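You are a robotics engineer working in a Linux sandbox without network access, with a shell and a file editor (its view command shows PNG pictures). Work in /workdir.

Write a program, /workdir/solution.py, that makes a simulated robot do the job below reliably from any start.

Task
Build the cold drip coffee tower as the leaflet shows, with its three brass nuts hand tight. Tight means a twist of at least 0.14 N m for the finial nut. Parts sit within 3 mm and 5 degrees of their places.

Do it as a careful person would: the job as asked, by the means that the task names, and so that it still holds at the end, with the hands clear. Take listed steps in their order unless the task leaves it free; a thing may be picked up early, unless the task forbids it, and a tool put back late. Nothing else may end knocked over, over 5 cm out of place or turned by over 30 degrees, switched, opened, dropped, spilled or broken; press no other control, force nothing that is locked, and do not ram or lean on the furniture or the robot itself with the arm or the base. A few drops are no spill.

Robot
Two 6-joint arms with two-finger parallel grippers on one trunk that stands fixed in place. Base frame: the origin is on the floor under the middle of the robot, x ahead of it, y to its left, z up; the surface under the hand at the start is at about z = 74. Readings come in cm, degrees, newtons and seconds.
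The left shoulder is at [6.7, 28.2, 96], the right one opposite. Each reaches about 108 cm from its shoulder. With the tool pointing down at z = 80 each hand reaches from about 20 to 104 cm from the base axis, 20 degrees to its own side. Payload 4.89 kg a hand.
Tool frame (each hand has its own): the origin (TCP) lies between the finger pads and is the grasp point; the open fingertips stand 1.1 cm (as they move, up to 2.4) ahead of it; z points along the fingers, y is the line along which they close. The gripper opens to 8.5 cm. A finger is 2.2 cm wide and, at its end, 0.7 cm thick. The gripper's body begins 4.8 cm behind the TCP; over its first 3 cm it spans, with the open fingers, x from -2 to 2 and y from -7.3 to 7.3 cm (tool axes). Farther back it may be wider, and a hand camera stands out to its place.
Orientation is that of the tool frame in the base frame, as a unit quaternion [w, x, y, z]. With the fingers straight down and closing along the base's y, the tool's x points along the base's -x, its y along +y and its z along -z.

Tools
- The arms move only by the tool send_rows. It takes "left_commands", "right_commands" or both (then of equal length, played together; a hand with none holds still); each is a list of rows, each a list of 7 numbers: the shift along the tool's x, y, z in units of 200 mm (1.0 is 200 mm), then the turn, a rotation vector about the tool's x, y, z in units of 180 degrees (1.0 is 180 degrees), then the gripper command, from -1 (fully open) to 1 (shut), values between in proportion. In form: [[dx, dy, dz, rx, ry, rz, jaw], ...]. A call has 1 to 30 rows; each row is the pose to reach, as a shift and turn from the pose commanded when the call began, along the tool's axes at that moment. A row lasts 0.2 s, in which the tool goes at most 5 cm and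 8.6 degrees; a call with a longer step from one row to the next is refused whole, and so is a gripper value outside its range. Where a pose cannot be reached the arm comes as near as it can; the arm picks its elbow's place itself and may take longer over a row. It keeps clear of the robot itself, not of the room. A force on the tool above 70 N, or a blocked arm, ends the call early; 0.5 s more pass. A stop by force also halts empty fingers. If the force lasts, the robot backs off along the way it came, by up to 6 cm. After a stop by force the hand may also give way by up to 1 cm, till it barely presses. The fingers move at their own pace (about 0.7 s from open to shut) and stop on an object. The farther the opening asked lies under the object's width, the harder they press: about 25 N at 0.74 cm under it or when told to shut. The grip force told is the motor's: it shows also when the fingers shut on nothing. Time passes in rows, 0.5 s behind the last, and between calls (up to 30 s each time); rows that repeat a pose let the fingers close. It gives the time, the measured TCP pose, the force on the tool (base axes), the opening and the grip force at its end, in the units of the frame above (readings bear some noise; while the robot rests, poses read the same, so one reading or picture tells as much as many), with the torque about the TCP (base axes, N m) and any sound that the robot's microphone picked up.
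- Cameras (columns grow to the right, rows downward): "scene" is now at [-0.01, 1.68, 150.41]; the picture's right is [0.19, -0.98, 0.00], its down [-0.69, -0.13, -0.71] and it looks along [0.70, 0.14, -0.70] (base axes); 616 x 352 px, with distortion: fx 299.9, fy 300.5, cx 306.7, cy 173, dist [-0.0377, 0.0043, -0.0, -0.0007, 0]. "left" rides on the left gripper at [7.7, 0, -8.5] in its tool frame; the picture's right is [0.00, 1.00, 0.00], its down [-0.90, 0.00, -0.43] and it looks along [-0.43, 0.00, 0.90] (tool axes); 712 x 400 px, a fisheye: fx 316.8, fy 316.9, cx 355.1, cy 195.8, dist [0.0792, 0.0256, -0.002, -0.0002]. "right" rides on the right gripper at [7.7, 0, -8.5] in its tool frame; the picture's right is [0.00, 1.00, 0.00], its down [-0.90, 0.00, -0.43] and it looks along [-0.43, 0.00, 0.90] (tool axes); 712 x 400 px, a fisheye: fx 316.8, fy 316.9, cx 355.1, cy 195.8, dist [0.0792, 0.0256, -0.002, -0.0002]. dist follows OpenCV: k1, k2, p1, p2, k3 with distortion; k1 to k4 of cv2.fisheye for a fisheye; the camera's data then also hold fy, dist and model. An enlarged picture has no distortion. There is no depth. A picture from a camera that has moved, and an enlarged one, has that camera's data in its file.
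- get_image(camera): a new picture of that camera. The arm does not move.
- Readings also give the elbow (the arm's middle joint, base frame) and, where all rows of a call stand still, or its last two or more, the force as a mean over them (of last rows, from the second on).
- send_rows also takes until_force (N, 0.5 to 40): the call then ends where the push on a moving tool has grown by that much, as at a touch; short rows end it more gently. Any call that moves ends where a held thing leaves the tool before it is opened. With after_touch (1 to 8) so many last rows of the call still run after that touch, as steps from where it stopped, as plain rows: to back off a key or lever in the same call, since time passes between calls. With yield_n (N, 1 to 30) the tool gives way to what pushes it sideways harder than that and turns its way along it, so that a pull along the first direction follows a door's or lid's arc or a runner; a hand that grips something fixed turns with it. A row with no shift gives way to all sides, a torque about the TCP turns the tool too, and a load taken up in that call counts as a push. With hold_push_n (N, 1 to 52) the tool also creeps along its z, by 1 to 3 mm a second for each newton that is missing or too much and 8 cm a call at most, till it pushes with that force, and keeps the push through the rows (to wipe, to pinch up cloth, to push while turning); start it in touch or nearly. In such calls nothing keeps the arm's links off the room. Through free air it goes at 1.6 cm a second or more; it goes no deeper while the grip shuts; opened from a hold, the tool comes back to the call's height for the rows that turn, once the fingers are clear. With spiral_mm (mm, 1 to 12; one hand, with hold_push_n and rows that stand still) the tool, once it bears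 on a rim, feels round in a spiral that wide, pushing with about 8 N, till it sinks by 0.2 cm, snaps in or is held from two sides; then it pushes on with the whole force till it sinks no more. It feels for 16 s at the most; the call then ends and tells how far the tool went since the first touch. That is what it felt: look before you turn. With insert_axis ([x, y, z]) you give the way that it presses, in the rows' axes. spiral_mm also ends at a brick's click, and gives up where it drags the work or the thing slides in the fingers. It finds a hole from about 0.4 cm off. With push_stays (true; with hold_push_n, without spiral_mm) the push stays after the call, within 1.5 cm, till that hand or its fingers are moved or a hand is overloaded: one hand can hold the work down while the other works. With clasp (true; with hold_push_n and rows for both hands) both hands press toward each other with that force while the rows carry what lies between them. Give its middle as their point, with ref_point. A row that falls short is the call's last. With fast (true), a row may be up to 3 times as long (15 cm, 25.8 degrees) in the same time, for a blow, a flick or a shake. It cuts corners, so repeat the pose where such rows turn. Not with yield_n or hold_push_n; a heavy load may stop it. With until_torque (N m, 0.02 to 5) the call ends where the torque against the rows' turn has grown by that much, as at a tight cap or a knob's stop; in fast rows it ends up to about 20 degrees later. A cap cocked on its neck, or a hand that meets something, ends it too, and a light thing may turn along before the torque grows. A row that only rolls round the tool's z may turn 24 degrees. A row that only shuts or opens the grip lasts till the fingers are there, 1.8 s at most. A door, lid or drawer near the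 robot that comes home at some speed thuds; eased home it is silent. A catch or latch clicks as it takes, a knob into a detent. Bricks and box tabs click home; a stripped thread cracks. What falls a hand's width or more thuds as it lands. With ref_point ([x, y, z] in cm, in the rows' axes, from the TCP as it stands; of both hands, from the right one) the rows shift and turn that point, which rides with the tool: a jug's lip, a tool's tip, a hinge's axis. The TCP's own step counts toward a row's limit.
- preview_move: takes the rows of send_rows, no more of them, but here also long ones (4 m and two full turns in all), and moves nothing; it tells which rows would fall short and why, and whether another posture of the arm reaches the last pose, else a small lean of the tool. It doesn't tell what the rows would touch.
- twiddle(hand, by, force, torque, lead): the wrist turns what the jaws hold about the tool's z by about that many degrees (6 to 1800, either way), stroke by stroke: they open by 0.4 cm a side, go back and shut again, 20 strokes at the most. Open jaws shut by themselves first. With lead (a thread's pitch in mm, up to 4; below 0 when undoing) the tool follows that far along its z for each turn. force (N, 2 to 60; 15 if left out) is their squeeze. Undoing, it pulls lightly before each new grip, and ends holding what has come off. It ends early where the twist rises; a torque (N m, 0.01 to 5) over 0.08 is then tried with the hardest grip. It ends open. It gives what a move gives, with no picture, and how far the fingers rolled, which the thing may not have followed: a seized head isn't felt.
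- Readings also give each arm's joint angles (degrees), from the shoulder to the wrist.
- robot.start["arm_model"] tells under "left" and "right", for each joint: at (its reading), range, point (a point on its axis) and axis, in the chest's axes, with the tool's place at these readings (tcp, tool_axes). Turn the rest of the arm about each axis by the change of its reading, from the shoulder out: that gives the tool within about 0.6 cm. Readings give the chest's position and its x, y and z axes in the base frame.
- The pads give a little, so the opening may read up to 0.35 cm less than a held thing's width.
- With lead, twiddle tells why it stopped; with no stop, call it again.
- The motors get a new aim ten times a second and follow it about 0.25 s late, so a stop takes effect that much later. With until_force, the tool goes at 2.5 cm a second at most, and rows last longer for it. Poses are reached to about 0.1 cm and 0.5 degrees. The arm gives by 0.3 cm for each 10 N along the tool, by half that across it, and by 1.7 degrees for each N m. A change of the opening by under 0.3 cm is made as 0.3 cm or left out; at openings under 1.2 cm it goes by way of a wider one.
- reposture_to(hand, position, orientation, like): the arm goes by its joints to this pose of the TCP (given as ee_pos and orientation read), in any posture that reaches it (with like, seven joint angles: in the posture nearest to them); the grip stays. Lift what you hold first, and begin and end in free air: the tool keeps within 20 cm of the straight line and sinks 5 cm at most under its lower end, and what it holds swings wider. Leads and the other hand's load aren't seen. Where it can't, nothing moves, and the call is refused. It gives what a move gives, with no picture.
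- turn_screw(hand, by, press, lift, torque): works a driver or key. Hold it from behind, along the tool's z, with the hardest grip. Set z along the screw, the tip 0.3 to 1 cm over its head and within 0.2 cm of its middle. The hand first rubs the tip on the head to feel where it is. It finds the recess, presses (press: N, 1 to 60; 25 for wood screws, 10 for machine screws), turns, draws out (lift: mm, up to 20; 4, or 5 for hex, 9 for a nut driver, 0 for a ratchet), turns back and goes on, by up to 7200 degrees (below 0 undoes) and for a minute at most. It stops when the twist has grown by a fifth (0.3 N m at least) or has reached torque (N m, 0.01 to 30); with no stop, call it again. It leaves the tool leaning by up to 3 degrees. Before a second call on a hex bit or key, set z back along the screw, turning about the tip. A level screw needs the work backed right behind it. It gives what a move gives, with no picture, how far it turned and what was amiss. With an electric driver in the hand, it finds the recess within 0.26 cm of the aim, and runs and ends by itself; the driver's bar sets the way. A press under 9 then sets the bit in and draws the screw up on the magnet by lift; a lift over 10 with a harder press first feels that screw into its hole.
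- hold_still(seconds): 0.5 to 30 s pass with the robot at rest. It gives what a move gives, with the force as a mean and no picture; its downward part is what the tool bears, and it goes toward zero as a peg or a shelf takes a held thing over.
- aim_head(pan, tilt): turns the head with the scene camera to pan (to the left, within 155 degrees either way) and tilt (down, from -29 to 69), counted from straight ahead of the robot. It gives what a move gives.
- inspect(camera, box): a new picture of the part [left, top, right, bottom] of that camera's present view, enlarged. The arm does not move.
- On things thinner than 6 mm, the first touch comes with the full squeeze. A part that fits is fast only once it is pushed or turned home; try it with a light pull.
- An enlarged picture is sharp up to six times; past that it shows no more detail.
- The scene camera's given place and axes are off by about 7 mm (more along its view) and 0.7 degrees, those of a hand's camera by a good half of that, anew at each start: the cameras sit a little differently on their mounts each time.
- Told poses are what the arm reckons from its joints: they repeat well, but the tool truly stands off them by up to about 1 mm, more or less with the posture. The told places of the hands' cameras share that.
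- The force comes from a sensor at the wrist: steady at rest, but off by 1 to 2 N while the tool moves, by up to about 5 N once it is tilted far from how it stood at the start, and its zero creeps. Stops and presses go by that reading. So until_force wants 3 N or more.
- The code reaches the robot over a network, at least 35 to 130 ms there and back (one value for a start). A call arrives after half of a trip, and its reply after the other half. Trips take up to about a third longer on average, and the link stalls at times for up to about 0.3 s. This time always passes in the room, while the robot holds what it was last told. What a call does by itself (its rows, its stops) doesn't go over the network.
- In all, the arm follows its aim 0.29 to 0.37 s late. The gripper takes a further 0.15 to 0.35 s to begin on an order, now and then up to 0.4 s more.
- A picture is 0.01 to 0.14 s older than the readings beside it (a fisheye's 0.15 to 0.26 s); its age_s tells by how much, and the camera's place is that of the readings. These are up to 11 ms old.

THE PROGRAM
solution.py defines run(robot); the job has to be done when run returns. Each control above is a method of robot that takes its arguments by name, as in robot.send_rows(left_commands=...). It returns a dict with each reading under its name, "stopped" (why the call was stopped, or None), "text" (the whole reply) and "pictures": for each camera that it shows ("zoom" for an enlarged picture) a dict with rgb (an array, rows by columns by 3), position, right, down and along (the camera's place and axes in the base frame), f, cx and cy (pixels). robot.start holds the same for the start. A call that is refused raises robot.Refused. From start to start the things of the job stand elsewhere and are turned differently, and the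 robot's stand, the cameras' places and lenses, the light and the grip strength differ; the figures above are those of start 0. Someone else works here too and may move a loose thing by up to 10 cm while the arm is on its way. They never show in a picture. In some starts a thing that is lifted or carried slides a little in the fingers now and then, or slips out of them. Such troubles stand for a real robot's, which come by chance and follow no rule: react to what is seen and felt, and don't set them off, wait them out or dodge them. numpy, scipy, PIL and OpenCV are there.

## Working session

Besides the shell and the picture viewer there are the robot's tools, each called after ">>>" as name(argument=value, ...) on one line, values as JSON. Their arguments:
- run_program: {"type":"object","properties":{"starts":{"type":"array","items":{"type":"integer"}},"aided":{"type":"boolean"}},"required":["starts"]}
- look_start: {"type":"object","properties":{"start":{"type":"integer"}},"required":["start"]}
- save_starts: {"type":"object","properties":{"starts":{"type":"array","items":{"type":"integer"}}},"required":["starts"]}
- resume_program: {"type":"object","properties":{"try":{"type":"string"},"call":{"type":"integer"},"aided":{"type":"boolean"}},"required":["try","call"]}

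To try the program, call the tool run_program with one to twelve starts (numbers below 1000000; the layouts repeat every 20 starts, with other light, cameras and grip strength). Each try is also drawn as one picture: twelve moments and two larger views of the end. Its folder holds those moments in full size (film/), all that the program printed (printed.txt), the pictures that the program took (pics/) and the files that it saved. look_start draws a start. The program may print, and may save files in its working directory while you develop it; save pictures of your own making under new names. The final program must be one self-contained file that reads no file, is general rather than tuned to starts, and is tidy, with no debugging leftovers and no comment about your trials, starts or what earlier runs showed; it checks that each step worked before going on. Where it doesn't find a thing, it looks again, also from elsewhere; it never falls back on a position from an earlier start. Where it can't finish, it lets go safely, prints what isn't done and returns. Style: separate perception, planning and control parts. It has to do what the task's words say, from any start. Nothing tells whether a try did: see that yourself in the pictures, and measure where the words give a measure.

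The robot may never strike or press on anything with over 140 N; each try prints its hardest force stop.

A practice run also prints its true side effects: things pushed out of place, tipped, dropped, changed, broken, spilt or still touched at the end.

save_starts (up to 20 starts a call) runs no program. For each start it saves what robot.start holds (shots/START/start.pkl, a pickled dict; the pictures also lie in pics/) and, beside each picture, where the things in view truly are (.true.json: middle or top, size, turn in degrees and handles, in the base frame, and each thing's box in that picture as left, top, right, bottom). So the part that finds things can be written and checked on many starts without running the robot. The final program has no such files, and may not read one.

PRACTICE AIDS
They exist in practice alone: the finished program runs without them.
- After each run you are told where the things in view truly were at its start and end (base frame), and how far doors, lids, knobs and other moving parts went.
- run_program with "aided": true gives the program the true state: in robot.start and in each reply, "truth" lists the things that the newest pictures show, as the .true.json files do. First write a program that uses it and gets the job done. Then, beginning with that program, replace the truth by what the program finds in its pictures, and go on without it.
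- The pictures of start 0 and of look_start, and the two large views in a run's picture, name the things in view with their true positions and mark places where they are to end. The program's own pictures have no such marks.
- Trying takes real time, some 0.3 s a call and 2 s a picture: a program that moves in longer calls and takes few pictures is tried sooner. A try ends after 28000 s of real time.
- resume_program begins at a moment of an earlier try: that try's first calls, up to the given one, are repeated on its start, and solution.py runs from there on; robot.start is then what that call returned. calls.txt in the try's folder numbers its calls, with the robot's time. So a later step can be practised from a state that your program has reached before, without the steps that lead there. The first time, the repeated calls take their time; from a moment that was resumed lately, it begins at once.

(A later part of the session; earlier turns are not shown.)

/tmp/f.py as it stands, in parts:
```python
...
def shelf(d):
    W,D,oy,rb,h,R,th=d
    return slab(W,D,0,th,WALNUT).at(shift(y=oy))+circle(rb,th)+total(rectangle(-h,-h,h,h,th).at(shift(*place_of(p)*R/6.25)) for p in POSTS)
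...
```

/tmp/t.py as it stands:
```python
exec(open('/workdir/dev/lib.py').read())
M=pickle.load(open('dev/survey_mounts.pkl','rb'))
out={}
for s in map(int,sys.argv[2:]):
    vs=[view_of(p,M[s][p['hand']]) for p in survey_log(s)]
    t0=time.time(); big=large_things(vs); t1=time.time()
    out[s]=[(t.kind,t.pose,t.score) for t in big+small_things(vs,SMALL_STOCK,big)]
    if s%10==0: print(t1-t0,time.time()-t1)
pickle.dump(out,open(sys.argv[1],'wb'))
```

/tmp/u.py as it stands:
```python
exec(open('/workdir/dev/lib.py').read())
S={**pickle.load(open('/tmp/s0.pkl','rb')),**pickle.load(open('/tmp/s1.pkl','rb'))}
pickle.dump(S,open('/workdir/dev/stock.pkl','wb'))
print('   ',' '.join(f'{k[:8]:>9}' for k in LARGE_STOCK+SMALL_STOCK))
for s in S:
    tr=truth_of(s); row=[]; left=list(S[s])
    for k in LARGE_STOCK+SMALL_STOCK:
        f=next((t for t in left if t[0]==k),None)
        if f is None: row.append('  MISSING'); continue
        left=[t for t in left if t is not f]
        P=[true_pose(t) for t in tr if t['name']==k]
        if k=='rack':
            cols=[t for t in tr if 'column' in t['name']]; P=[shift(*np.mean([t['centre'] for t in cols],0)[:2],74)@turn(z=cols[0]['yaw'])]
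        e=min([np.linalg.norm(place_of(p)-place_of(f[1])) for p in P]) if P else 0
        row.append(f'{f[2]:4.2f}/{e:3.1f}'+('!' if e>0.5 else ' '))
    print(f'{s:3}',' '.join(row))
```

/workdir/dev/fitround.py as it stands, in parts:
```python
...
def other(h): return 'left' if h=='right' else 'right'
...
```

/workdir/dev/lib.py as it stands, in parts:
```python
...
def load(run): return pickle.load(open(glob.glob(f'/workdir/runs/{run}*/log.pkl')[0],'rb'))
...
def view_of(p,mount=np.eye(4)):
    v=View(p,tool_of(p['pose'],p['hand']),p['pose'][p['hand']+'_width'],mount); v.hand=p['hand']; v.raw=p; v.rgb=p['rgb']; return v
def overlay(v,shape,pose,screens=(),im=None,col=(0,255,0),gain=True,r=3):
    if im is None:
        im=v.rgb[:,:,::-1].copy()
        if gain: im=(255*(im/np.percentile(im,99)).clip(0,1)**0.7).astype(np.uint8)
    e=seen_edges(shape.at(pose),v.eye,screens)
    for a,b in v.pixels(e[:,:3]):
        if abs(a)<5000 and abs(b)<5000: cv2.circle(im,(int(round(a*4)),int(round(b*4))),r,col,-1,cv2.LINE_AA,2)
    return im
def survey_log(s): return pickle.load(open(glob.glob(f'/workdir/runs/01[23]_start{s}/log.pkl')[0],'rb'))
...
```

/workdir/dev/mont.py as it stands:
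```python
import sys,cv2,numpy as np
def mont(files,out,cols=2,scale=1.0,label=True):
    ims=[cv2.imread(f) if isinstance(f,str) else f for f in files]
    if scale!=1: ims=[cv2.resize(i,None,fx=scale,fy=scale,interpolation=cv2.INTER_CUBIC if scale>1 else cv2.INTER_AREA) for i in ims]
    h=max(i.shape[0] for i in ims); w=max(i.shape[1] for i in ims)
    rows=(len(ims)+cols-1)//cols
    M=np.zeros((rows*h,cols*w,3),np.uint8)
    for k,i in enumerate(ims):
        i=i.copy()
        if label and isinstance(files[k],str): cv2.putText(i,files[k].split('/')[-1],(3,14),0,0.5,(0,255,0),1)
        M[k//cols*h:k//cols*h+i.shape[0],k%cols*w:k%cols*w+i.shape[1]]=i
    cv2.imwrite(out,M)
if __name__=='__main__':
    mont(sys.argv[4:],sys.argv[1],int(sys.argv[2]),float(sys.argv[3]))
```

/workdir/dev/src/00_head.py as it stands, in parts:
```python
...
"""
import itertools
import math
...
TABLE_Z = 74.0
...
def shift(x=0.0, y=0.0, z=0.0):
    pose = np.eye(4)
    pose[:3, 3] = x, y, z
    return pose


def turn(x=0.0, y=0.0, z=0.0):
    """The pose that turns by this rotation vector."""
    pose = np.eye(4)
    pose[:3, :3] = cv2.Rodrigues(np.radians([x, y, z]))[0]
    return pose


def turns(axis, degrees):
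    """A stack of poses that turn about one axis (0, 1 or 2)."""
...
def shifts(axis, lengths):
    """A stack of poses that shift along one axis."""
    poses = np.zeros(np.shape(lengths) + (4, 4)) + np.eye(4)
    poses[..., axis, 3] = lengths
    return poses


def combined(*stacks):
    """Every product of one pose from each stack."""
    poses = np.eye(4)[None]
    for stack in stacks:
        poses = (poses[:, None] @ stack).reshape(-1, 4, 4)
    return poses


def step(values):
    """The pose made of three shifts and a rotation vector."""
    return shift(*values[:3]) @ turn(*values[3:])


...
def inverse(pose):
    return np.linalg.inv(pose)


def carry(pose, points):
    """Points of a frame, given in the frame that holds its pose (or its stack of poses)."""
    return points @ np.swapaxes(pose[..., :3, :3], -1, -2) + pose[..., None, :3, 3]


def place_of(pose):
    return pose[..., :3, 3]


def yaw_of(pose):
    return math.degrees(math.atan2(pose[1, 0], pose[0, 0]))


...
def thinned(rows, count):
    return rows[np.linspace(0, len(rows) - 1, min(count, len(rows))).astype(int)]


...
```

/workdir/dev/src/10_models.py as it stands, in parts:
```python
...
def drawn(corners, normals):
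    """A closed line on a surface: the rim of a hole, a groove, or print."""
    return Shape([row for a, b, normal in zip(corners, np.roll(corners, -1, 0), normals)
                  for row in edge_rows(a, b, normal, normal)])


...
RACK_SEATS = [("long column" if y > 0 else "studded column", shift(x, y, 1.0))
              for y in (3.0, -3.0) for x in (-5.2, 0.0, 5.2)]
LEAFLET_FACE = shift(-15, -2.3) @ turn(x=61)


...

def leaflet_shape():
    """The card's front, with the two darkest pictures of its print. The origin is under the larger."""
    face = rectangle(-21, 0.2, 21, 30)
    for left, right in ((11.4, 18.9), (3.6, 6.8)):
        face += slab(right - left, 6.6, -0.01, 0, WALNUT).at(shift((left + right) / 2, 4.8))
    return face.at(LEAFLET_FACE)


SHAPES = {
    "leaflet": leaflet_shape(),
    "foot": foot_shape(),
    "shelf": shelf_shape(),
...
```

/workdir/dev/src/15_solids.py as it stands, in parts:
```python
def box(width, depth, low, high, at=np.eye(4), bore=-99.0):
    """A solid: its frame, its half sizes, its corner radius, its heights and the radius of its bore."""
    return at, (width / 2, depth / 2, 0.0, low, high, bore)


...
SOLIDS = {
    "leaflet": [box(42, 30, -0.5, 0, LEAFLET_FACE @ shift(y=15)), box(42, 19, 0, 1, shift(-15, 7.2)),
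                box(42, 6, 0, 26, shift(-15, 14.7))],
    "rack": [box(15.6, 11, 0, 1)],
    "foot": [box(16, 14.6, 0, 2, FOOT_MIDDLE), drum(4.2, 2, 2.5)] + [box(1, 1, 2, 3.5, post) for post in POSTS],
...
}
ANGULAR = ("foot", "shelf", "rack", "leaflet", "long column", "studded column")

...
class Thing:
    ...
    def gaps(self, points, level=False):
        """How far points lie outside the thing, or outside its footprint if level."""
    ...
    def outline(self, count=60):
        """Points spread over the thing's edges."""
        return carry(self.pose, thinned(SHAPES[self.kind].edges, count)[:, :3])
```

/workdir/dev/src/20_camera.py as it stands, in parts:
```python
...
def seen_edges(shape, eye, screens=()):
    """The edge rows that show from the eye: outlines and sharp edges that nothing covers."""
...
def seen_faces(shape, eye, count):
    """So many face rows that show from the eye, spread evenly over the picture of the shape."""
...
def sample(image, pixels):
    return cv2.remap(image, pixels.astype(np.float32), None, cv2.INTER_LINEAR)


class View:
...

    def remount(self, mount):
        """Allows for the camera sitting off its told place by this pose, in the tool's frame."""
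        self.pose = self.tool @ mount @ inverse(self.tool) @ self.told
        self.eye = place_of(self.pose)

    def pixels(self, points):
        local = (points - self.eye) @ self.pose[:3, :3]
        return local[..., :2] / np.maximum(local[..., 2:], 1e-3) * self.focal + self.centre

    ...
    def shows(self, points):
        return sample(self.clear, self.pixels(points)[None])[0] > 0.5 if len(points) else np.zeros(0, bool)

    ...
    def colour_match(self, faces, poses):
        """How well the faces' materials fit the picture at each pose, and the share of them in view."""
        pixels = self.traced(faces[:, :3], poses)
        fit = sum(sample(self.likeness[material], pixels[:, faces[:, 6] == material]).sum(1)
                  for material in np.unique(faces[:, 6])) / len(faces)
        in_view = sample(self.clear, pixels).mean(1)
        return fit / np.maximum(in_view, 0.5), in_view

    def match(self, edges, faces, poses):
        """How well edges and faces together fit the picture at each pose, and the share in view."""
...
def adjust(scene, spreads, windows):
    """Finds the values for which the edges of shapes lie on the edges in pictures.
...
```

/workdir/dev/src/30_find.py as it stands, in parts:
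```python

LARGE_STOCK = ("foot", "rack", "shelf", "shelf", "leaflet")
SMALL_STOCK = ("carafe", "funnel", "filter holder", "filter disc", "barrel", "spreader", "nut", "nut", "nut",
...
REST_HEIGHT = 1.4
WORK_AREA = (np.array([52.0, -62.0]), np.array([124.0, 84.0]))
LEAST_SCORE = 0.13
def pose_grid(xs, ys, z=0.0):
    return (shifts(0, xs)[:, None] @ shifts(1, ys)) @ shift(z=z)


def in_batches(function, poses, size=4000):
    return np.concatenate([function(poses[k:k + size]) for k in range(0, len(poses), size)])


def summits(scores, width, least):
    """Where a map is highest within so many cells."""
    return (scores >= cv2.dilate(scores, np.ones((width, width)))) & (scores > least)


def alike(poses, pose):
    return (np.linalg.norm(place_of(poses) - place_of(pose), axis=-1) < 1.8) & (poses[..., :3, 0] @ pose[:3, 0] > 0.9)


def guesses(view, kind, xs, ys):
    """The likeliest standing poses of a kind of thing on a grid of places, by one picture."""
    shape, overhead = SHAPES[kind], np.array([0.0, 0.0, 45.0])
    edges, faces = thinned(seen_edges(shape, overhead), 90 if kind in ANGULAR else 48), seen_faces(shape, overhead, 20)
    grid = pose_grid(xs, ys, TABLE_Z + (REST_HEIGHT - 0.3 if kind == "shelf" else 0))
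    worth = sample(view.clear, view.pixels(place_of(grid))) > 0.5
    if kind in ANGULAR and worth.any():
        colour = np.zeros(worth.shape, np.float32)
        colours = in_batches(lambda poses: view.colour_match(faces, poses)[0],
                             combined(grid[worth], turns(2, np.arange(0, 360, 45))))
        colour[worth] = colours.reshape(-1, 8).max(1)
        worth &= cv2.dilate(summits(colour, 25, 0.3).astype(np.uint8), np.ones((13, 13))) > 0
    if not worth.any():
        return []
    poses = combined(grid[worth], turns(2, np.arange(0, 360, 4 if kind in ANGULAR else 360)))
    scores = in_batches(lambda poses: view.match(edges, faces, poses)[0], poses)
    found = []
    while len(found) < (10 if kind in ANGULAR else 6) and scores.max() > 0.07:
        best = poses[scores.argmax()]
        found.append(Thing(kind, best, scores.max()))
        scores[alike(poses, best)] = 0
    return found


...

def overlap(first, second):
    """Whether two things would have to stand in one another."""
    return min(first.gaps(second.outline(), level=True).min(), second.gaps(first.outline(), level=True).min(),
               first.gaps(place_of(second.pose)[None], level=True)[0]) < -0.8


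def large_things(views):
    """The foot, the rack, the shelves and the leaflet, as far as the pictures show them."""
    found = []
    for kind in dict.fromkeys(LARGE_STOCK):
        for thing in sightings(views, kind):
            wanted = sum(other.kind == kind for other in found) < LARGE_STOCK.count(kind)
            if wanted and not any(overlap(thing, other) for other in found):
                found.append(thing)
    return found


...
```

```bash
cd /workdir; python - <<'E'
s=open('dev/src/15_solids.py').read()
a=s.index('    "leaflet": ['); b=s.index('    "rack": [')
s=s[:a]+'''    "leaflet": [box(42, 19 - 0.55 * z, z, z + 4.4, shift(-15, 7.2 + 0.275 * z)) for z in np.arange(0, 26, 4.4)],\n'''+s[b:]
open('dev/src/15_solids.py','w').write(s)

s=open('dev/src/20_camera.py').read()
s=s.replace('''    def remount(self, mount):''','''    def reduced(self, factor):
        """The same view with so many times fewer pixels a side."""
        small = copy.copy(self)
        small.__dict__ = {key: value for key, value in vars(self).items() if key not in ("tones", "likeness", "ridges")}
        small.size = tuple(round(side / factor) for side in self.size)
        scale = small.size[0] / self.size[0]
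        small.smooth = cv2.GaussianBlur(cv2.resize(self.smooth, small.size, interpolation=cv2.INTER_AREA), (0, 0), 0.8)
        small.clear = cv2.resize(self.clear, small.size, interpolation=cv2.INTER_AREA)
        small.focal, small.centre = self.focal * scale, (self.centre + 0.5) * scale - 0.5
        small.tones = cv2.resize(self.tones, small.size, interpolation=cv2.INTER_AREA)
        return small

    def scale_at(self, point):
        """Pixels for each cm at a point."""
        return self.focal / np.linalg.norm(point - self.eye)

    def at_scale(self, scale, point):
        return self.reduced(max(1.0, self.scale_at(point) / scale))

    def remount(self, mount):''')
open('dev/src/20_camera.py','w').write(s)
h=open('dev/src/00_head.py').read().replace('import itertools','import copy\nimport itertools'); open('dev/src/00_head.py','w').write(h)

s=open('dev/src/30_find.py').read()
a=s.index('def guesses'); b=s.index('def overlap')
s=s[:a]+'''def guesses(view, kind, area):
    """The likeliest standing poses of a kind of thing in an area of the table, by one picture."""
    shape, overhead, angular = SHAPES[kind], np.array([0.0, 0.0, 45.0]), kind in ANGULAR
    edges, faces = thinned(seen_edges(shape, overhead), 90 if angular else 48), seen_faces(shape, overhead, 20)
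    grid = pose_grid(*(np.arange(low, high, 0.6 if angular else 0.3) for low, high in zip(*area)),
                     TABLE_Z + (REST_HEIGHT - 0.3 if kind == "shelf" else 0))
    view = view.at_scale(5 if angular else 10, np.r_[view.eye[:2], TABLE_Z])
    worth = sample(view.clear, view.pixels(place_of(grid))) > 0.5
    if angular and worth.any():
        colour = np.zeros(worth.shape, np.float32)
        colours = in_batches(lambda poses: view.colour_match(faces, poses)[0],
                             combined(grid[worth], turns(2, np.arange(0, 360, 45))))
        colour[worth] = colours.reshape(-1, 8).max(1)
        worth &= cv2.dilate(summits(colour, 13, 0.25).astype(np.uint8), np.ones((11, 11))) > 0
    if not worth.any():
        return []
    poses = combined(grid[worth], turns(2, np.arange(0, 360, 5 if angular else 360)))
    scores = in_batches(lambda poses: view.match(edges, faces, poses)[0], poses)
    found = []
    while len(found) < (10 if angular else 6) and scores.max() > 0.07:
        best = poses[scores.argmax()]
        found.append(Thing(kind, best, scores.max()))
        scores[alike(poses, best)] = 0
    return found


def rating(view, kind, poses, screens=()):
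    """How well a kind of thing fits a picture at each of some near poses, and the share in view."""
    back = inverse(poses[len(poses) // 2])
    eye = carry(back, view.eye[None])[0]
    edges = thinned(seen_edges(SHAPES[kind], eye, [carry(back, screen) for screen in screens]), 160)
    if len(edges) < 10:
        return np.zeros((2, len(poses)))
    return np.array(view.match(edges, seen_faces(SHAPES[kind], eye, 40), poses))


def weighed(views, kind, pose, slack):
    """The best pose near a guess by every picture that shows it, each allowed to be off by the slack."""
    offsets, yaws = np.arange(-7, 8) * 0.14, (-4, -2, 0, 2, 4) if kind in ANGULAR else (0,)
    poses = pose @ combined(shifts(0, offsets), shifts(1, offsets), turns(2, yaws))
    width = 2 * round(slack / 0.14) + 1
    scores, weights = np.zeros(len(poses)), 0.1
    for view in views:
        if view.shows(carry(pose, thinned(SHAPES[kind].faces, 20)[:, :3])).mean() > 0.4:
            score, in_view = rating(view.at_scale(10, place_of(pose)), kind, poses)
            slackened = cv2.dilate(score.reshape(len(offsets), len(offsets), -1), np.ones((width, width)))
            scores += in_view.mean() ** 2 * (0.8 * slackened.ravel() + 0.2 * score)
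            weights += in_view.mean() ** 2
    return Thing(kind, poses[scores.argmax()], scores.max() / weights)


def sightings(views, kind, area=WORK_AREA, slack=0.14):
    """Every place in an area of the table where a kind of thing may stand, best first."""
    kept = []
    for guess in sorted((g for view in views for g in guesses(view, kind, area)), key=lambda g: -g.score):
        if len(kept) < 16 and not any(alike(guess.pose, other.pose) for other in kept):
            kept.append(guess)
    if kind == "shelf":
        found = [leaning(views, weighed(views, kind, guess.pose, 0.5)) for guess in kept]
    else:
        found = [weighed(views, kind, guess.pose, 0.5 if kind == "leaflet" else slack) for guess in kept]
    return sorted((thing for thing in found if thing.score > LEAST_SCORE), key=lambda thing: -thing.score)


def leaning(views, shelf):
    """A shelf with its height and tilt fitted too: it may lie on a rest, off it or half on it."""
    views = [view for view in views if view.shows(shelf.outline()).mean() > 0.5]
    if shelf.score < 0.2 or not views:
        return shelf
    values, _ = adjust(lambda values: [(view, SHAPES["shelf"], shelf.pose @ step(values), ()) for view in views],
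                       [0.6, 0.6, 0.8, 6, 6, 3], (0.9, 0.7, 0.5, 0.35, 0.25))
    pose = shelf.pose @ step(values)
    scores = [rating(view.at_scale(10, place_of(pose)), "shelf", pose[None])[0, 0] for view in views]
    return Thing("shelf", pose, float(np.mean(scores)))


'''+s[b:]
open('dev/src/30_find.py','w').write(s)
s=open('dev/src/20_camera.py').read()
s=s.replace('''        return self.reduced(max(1.0, self.scale_at(point) / scale))''','''        factor = round(2 * self.scale_at(point) / scale) / 2
        if factor > 1 and factor not in self.smaller:
            self.smaller[factor] = self.reduced(factor)
        return self.smaller.get(factor, self)''')
s=s.replace('''        self.eye = place_of(self.pose)
''','''        self.eye = place_of(self.pose)
        self.smaller = {}
''')
s=s.replace('''        small.size = tuple''','''        small.smaller, small.size = {}, tuple''')
open('dev/src/20_camera.py','w').write(s)
E
export OMP_NUM_THREADS=1 OPENBLAS_NUM_THREADS=1; time (python /tmp/t.py /tmp/s0.pkl 0 1 2 3 4 5 6 7 8 9 & python /tmp/t.py /tmp/s1.pkl 10 11 12 13 14 15 16 17 18 19; wait); python /tmp/u.py
```

```text
15.439753293991089 12.265966653823853
14.420289754867554 11.202255964279175
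         foot      rack     shelf     shelf   leaflet    carafe    funnel  filter h  filter d    barrel  spreader       nut       nut       nut     valve  water gl       lid
  0 0.69/0.1  0.36/0.1  0.76/0.1  0.70/0.0    MISSING 0.34/0.1  0.44/0.1  0.56/0.2  0.42/0.1  0.29/0.0  0.50/0.1  0.60/0.0  0.60/0.0  0.53/0.0  0.61/0.0  0.34/0.0  0.68/0.0 
  1 0.55/0.1  0.30/0.1  0.70/0.1  0.67/0.1  0.33/0.0  0.49/0.2  0.55/0.1  0.70/0.2  0.54/0.1  0.26/0.2  0.37/0.4  0.55/0.0  0.55/0.0  0.58/0.0  0.55/0.2  0.35/0.0  0.68/0.0 
  2 0.65/0.1  0.30/0.0  0.87/0.1  0.66/0.1  0.27/0.0  0.54/0.1  0.62/0.0  0.71/0.0  0.64/0.1  0.31/0.0  0.49/0.0  0.65/0.0  0.63/0.0  0.62/0.0  0.55/0.1  0.38/0.0  0.72/0.0 
  3 0.68/0.0  0.44/0.1  0.74/0.0  0.61/0.1  0.22/0.0  0.44/0.1  0.46/0.1  0.63/0.0  0.53/0.1  0.17/0.1  0.38/0.1  0.66/0.0  0.60/0.0  0.64/0.0  0.51/0.2  0.38/0.0  0.53/0.0 
  4 0.64/0.1  0.35/0.0  0.92/0.0  0.71/0.0  0.31/0.0  0.47/0.1  0.37/0.1  0.48/0.1  0.50/0.2  0.36/0.0  0.41/0.0  0.60/0.0  0.57/0.0  0.60/0.0  0.53/0.1  0.37/0.0  0.64/0.0 
  5 0.61/0.1  0.37/0.1  0.84/0.1  0.61/0.3  0.32/0.0  0.52/0.1  0.44/0.1  0.52/0.1  0.58/0.0  0.32/0.1  0.44/0.1  0.65/0.0  0.59/0.0  0.52/0.0  0.57/0.1  0.32/0.0  0.62/0.0 
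  6 0.62/0.1  0.32/0.1  0.66/0.2  0.62/0.0  0.22/0.0  0.47/0.3  0.55/0.1  0.64/0.2  0.60/0.1  0.32/0.2  0.26/0.2  0.59/0.0  0.57/0.0  0.62/0.0  0.63/0.1  0.30/0.0  0.66/0.0 
  7 0.65/0.1  0.31/0.1  0.89/0.1  0.70/0.1    MISSING 0.49/0.1  0.56/0.2  0.65/0.2  0.46/0.1  0.34/0.0  0.26/0.2  0.61/0.0  0.58/0.0  0.51/0.0  0.58/0.0  0.37/0.0  0.62/0.0 
  8 0.62/0.1  0.36/0.1  0.82/0.2  0.68/0.1  0.36/0.0  0.49/0.0  0.57/0.1  0.70/0.1  0.54/0.2  0.25/0.2  0.55/0.1  0.65/0.0  0.63/0.0  0.54/0.0  0.53/0.2  0.37/0.0  0.80/0.0 
  9 0.63/0.0  0.37/0.2  0.70/0.0  0.68/0.0  0.31/0.0  0.45/0.0  0.52/0.1  0.54/0.1  0.58/0.0  0.37/0.1  0.41/0.2  0.56/0.0  0.56/0.0  0.65/0.0  0.51/0.0  0.27/0.0  0.72/0.0 
 10 0.69/0.1  0.26/0.1  0.82/0.0  0.77/0.0  0.32/0.0  0.43/0.1  0.47/0.1  0.76/0.1  0.39/0.6! 0.29/0.2  0.45/0.3  0.66/0.0  0.60/0.0  0.60/0.0  0.47/0.2  0.29/0.0  0.53/0.0 
 11 0.65/0.1  0.36/0.1  0.75/0.0  0.59/0.0    MISSING 0.46/0.2  0.48/0.3  0.71/0.2  0.65/0.1  0.35/0.0  0.39/0.0  0.66/0.0  0.62/0.0  0.53/0.0  0.56/0.0  0.35/0.0  0.67/0.0 
 12 0.60/0.1  0.35/0.0  0.78/0.0  0.77/0.1  0.37/0.0  0.38/0.0  0.43/0.1  0.62/0.1  0.52/0.1  0.39/0.1  0.44/0.1  0.66/0.0  0.63/0.0  0.61/0.0  0.59/0.1  0.30/0.0  0.54/0.0 
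 13 0.70/0.1  0.27/0.2  0.78/0.2  0.62/0.1    MISSING 0.43/0.2  0.40/0.1  0.60/0.2  0.52/0.1  0.34/0.1  0.29/0.2  0.63/0.0  0.57/0.0  0.53/0.0  0.54/0.1  0.26/0.0  0.57/0.0 
 14 0.60/0.1  0.39/0.1  0.78/0.0  0.71/0.1  0.26/0.0  0.49/0.1  0.47/0.1  0.66/0.1  0.57/0.1  0.37/0.0  0.29/0.1  0.60/0.0  0.56/0.0  0.55/0.0  0.64/0.1  0.31/0.0  0.75/0.0 
 15 0.64/0.1  0.34/0.1  0.67/0.4  0.61/0.3  0.23/0.0  0.35/0.2  0.53/0.3  0.50/0.4  0.49/0.1  0.36/0.1  0.39/0.1  0.63/0.0  0.62/0.0  0.51/0.0  0.56/0.0  0.34/0.0  0.62/0.0 
 16 0.65/0.1  0.35/0.1  0.75/0.1  0.70/0.2    MISSING 0.46/0.0  0.51/0.1  0.57/0.1  0.53/0.1  0.37/0.1  0.43/0.1  0.62/0.0  0.64/0.0  0.60/0.0  0.59/0.1  0.35/0.0  0.48/0.0 
 17 0.63/0.1  0.34/0.0  0.83/0.1  0.81/0.1  0.33/0.0  0.53/0.0  0.58/0.1  0.70/0.1  0.54/0.1  0.39/0.1  0.22/0.2  0.59/0.0  0.57/0.0  0.55/0.0  0.48/0.1  0.31/0.0  0.68/0.0 
 18 0.59/0.0  0.42/0.0  0.76/0.0  0.75/0.1    MISSING 0.44/0.0  0.50/0.1  0.68/0.1  0.51/0.1  0.34/0.1  0.36/0.0  0.57/0.0  0.60/0.0  0.55/0.0  0.58/0.1  0.26/0.0  0.71/0.0 
 19 0.58/0.1  0.36/0.1  0.79/0.0  0.73/0.0  0.36/0.0  0.50/0.1  0.42/0.1  0.72/0.0  0.50/0.0  0.23/0.2  0.37/0.1  0.60/0.0  0.59/0.0  0.59/0.0  0.55/0.1  0.21/0.0  0.65/0.0 
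real	4m17.531s
user	8m4.785s
sys	0m2.541s
```

```bash
cd /workdir; cat > /tmp/u3.py <<'E'
exec(open('/workdir/dev/lib.py').read())
M=pickle.load(open('dev/survey_mounts.pkl','rb')); S=pickle.load(open('dev/stock.pkl','rb'))
ims=[]
for s in (0,7,11,13,16,18,3,6):
    vs=[view_of(p,M[s][p['hand']]) for p in survey_log(s)]
    c=sightings(vs[:3],'leaflet'); print(s,[(place_of(t.pose)[:2].round(1).tolist(),round(yaw_of(t.pose)),round(t.score,2)) for t in c[:3]])
    v=vs[1]; im=overlay(v,SHAPES['leaflet'],c[0].pose,r=3) if c else v.rgb[:,:,::-1]
    ims.append(np.rot90(im,1)[:330].copy())
mont(ims,'/tmp/a.png',2,1)
E
python /tmp/u3.py
```

```text
0 [([108.7, 38.3], -87, np.float64(0.23)), ([61.0, -4.2], -90, np.float64(0.21)), ([61.0, 0.8], -90, np.float64(0.21))]
7 [([61.0, 19.7], -90, np.float64(0.28)), ([61.0, 16.6], -90, np.float64(0.26)), ([89.2, 34.3], -17, np.float64(0.2))]
11 [([97.7, 29.7], -86, np.float64(0.22)), ([99.8, 36.6], 95, np.float64(0.19)), ([76.7, 29.7], 15, np.float64(0.17))]
13 [([61.0, 41.8], -90, np.float64(0.27)), ([61.0, 44.4], -90, np.float64(0.24)), ([89.9, 37.6], 0, np.float64(0.2))]
16 [([60.9, 43.3], -90, np.float64(0.3)), ([73.7, 33.2], -14, np.float64(0.21)), ([98.5, 37.5], 98, np.float64(0.17))]
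18 [([65.0, 18.5], -88, np.float64(0.22)), ([64.9, 20.7], -88, np.float64(0.21)), ([61.0, 8.4], -90, np.float64(0.2))]
3 [([100.8, 32.3], 102, np.float64(0.23)), ([109.2, 24.9], -92, np.float64(0.22)), ([64.0, 21.0], -92, np.float64(0.22))]
6 [([109.2, 27.4], -97, np.float64(0.22)), ([88.6, 31.0], -116, np.float64(0.17)), ([93.9, 39.3], 153, np.float64(0.15))]
```

View /tmp/a.png

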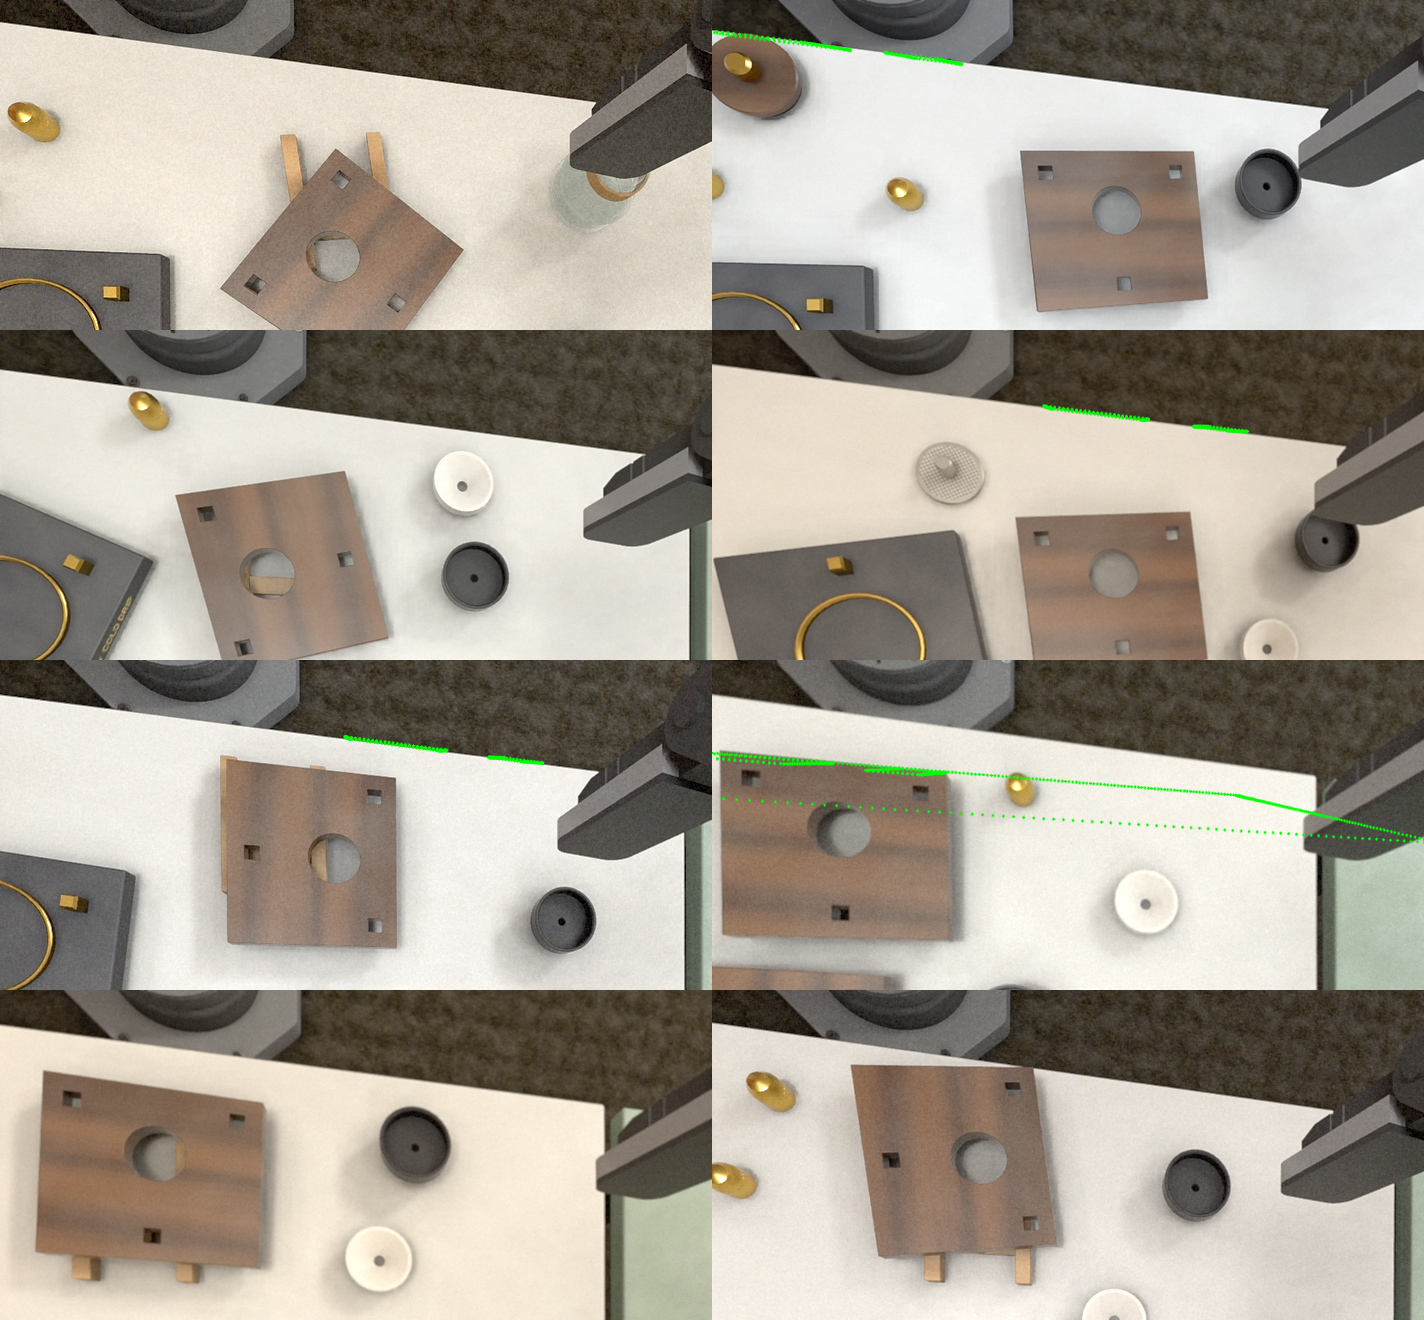

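```bash
cd /workdir; python - <<'E'
import re
s=open('dev/src/10_models.py').read()
a=s.index('def leaflet_shape'); b=s.index('SHAPES = {'); s=s[:a]+s[b:]
s=s.replace('    "leaflet": leaflet_shape(),\n','').replace('LEAFLET_FACE = shift(-15, -2.3) @ turn(x=61)\n','').replace('a groove, or print.','a groove, the edge of a mesh.')
open('dev/src/10_models.py','w').write(s)
s=open('dev/src/15_solids.py').read()
a=s.index('    "leaflet": ['); b=s.index('    "rack": ['); s=s[:a]+s[b:]
s=s.replace('"rack", "leaflet", ','"rack", ')
open('dev/src/15_solids.py','w').write(s)
s=open('dev/src/30_find.py').read()
s=s.replace(', "shelf", "leaflet")',', "shelf")').replace('0.5 if kind == "leaflet" else slack','slack').replace('The foot, the rack, the shelves and the leaflet,','The foot, the rack and the shelves,')
s+='''

def columns_on(rack):
    return [Thing(kind, rack.pose @ seat) for kind, seat in RACK_SEATS]


class TableMap:
    """Where the table top is, and where low clutter such as the shelves' rests lies on it."""

    CELL = 0.4

    def __init__(self, views, things):
        self.points = place_of(pose_grid(*(np.arange(a, b, self.CELL) for a, b in zip(*WORK_AREA)), TABLE_Z))
        plain, wooden, other = sum(self.votes(view, things) for view in views)
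        bare = cv2.morphologyEx((plain > wooden + other).astype(np.uint8), cv2.MORPH_OPEN, np.ones((5, 5)))
        _, labels, stats, _ = cv2.connectedComponentsWithStats(bare)
        wide = np.isin(labels, 1 + np.flatnonzero(stats[1:, cv2.CC_STAT_AREA] > 1500))
        self.top = cv2.fillConvexPoly(np.zeros_like(bare), cv2.convexHull(cv2.findNonZero(wide.astype(np.uint8))), 1)
        self.inside = self.distances(self.top == 0)
        self.clutter = cv2.morphologyEx(((wooden > plain) & (self.inside > 0.8)).astype(np.uint8),
                                        cv2.MORPH_OPEN, np.ones((2, 2))) > 0
        self.from_clutter = self.distances(self.clutter)

    def votes(self, view, things):
        open_view = view.clear.copy()
        for thing in things:
            hull = cv2.convexHull(view.pixels(thing.outline(300)).astype(np.int32))
            cv2.fillConvexPoly(open_view, hull, 0)
            cv2.polylines(open_view, [hull], True, 0, round(view.scale_at(place_of(thing.pose))))
        pixels = view.pixels(self.points)
        light, red, blue = np.moveaxis(sample(view.tones, pixels), -1, 0)
        plain, wooden = (light > -0.7) & (np.abs(red) < 0.07) & (np.abs(blue) < 0.1), red - blue > 0.25
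        return np.array([plain, wooden, ~plain & ~wooden]) * (sample(open_view, pixels) > 0.5).astype(int)

    def distances(self, cells):
        padded = np.pad((~cells).astype(np.uint8), 1, constant_values=int(not cells[0].all()))
        return np.minimum(cv2.distanceTransform(padded, cv2.DIST_L2, 5)[1:-1, 1:-1], 999) * self.CELL

    def add_clutter(self, thing):
        """Counts the place of a shelf as taken by the rest that it hid."""
        self.clutter |= thing.gaps(self.points, level=True) < -0.5
        self.from_clutter = self.distances(self.clutter)

    def read(self, values, points):
        cells = np.rint((points[..., :2] - WORK_AREA[0]) / self.CELL).astype(int)
        return values[np.clip(cells[..., 0], 0, len(values) - 1), np.clip(cells[..., 1], 0, values.shape[1] - 1)]
'''
open('dev/src/30_find.py','w').write(s)
E
cat > /tmp/u3.py <<'E'
exec(open('/workdir/dev/lib.py').read())
M=pickle.load(open('dev/survey_mounts.pkl','rb')); S=pickle.load(open('dev/stock.pkl','rb'))
ims=[]; out={}
for s in range(20):
    vs=[view_of(p,M[s][p['hand']]) for p in survey_log(s)]
    th=[Thing(*t) for t in S[s] if t[0]!='leaflet']
    tm=TableMap(vs,th); out[s]=vars(tm)
    im=np.zeros(tm.top.shape+(3,),np.uint8); im[tm.top>0]=200; im[tm.clutter]=(0,0,255)
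    for t in th: im[t.gaps(tm.points,True)<0]=(255,120,0) if t.kind in ANGULAR else (0,150,0)
    ims.append(cv2.copyMakeBorder(im[::-1,::-1],2,2,2,2,0))
pickle.dump(out,open('dev/maps.pkl','wb'))
mont(ims,'/tmp/a.png',4,1.1)
E
time python /tmp/u3.py
```

```text
real	0m5.403s
user	0m4.958s
sys	0m0.533s
```

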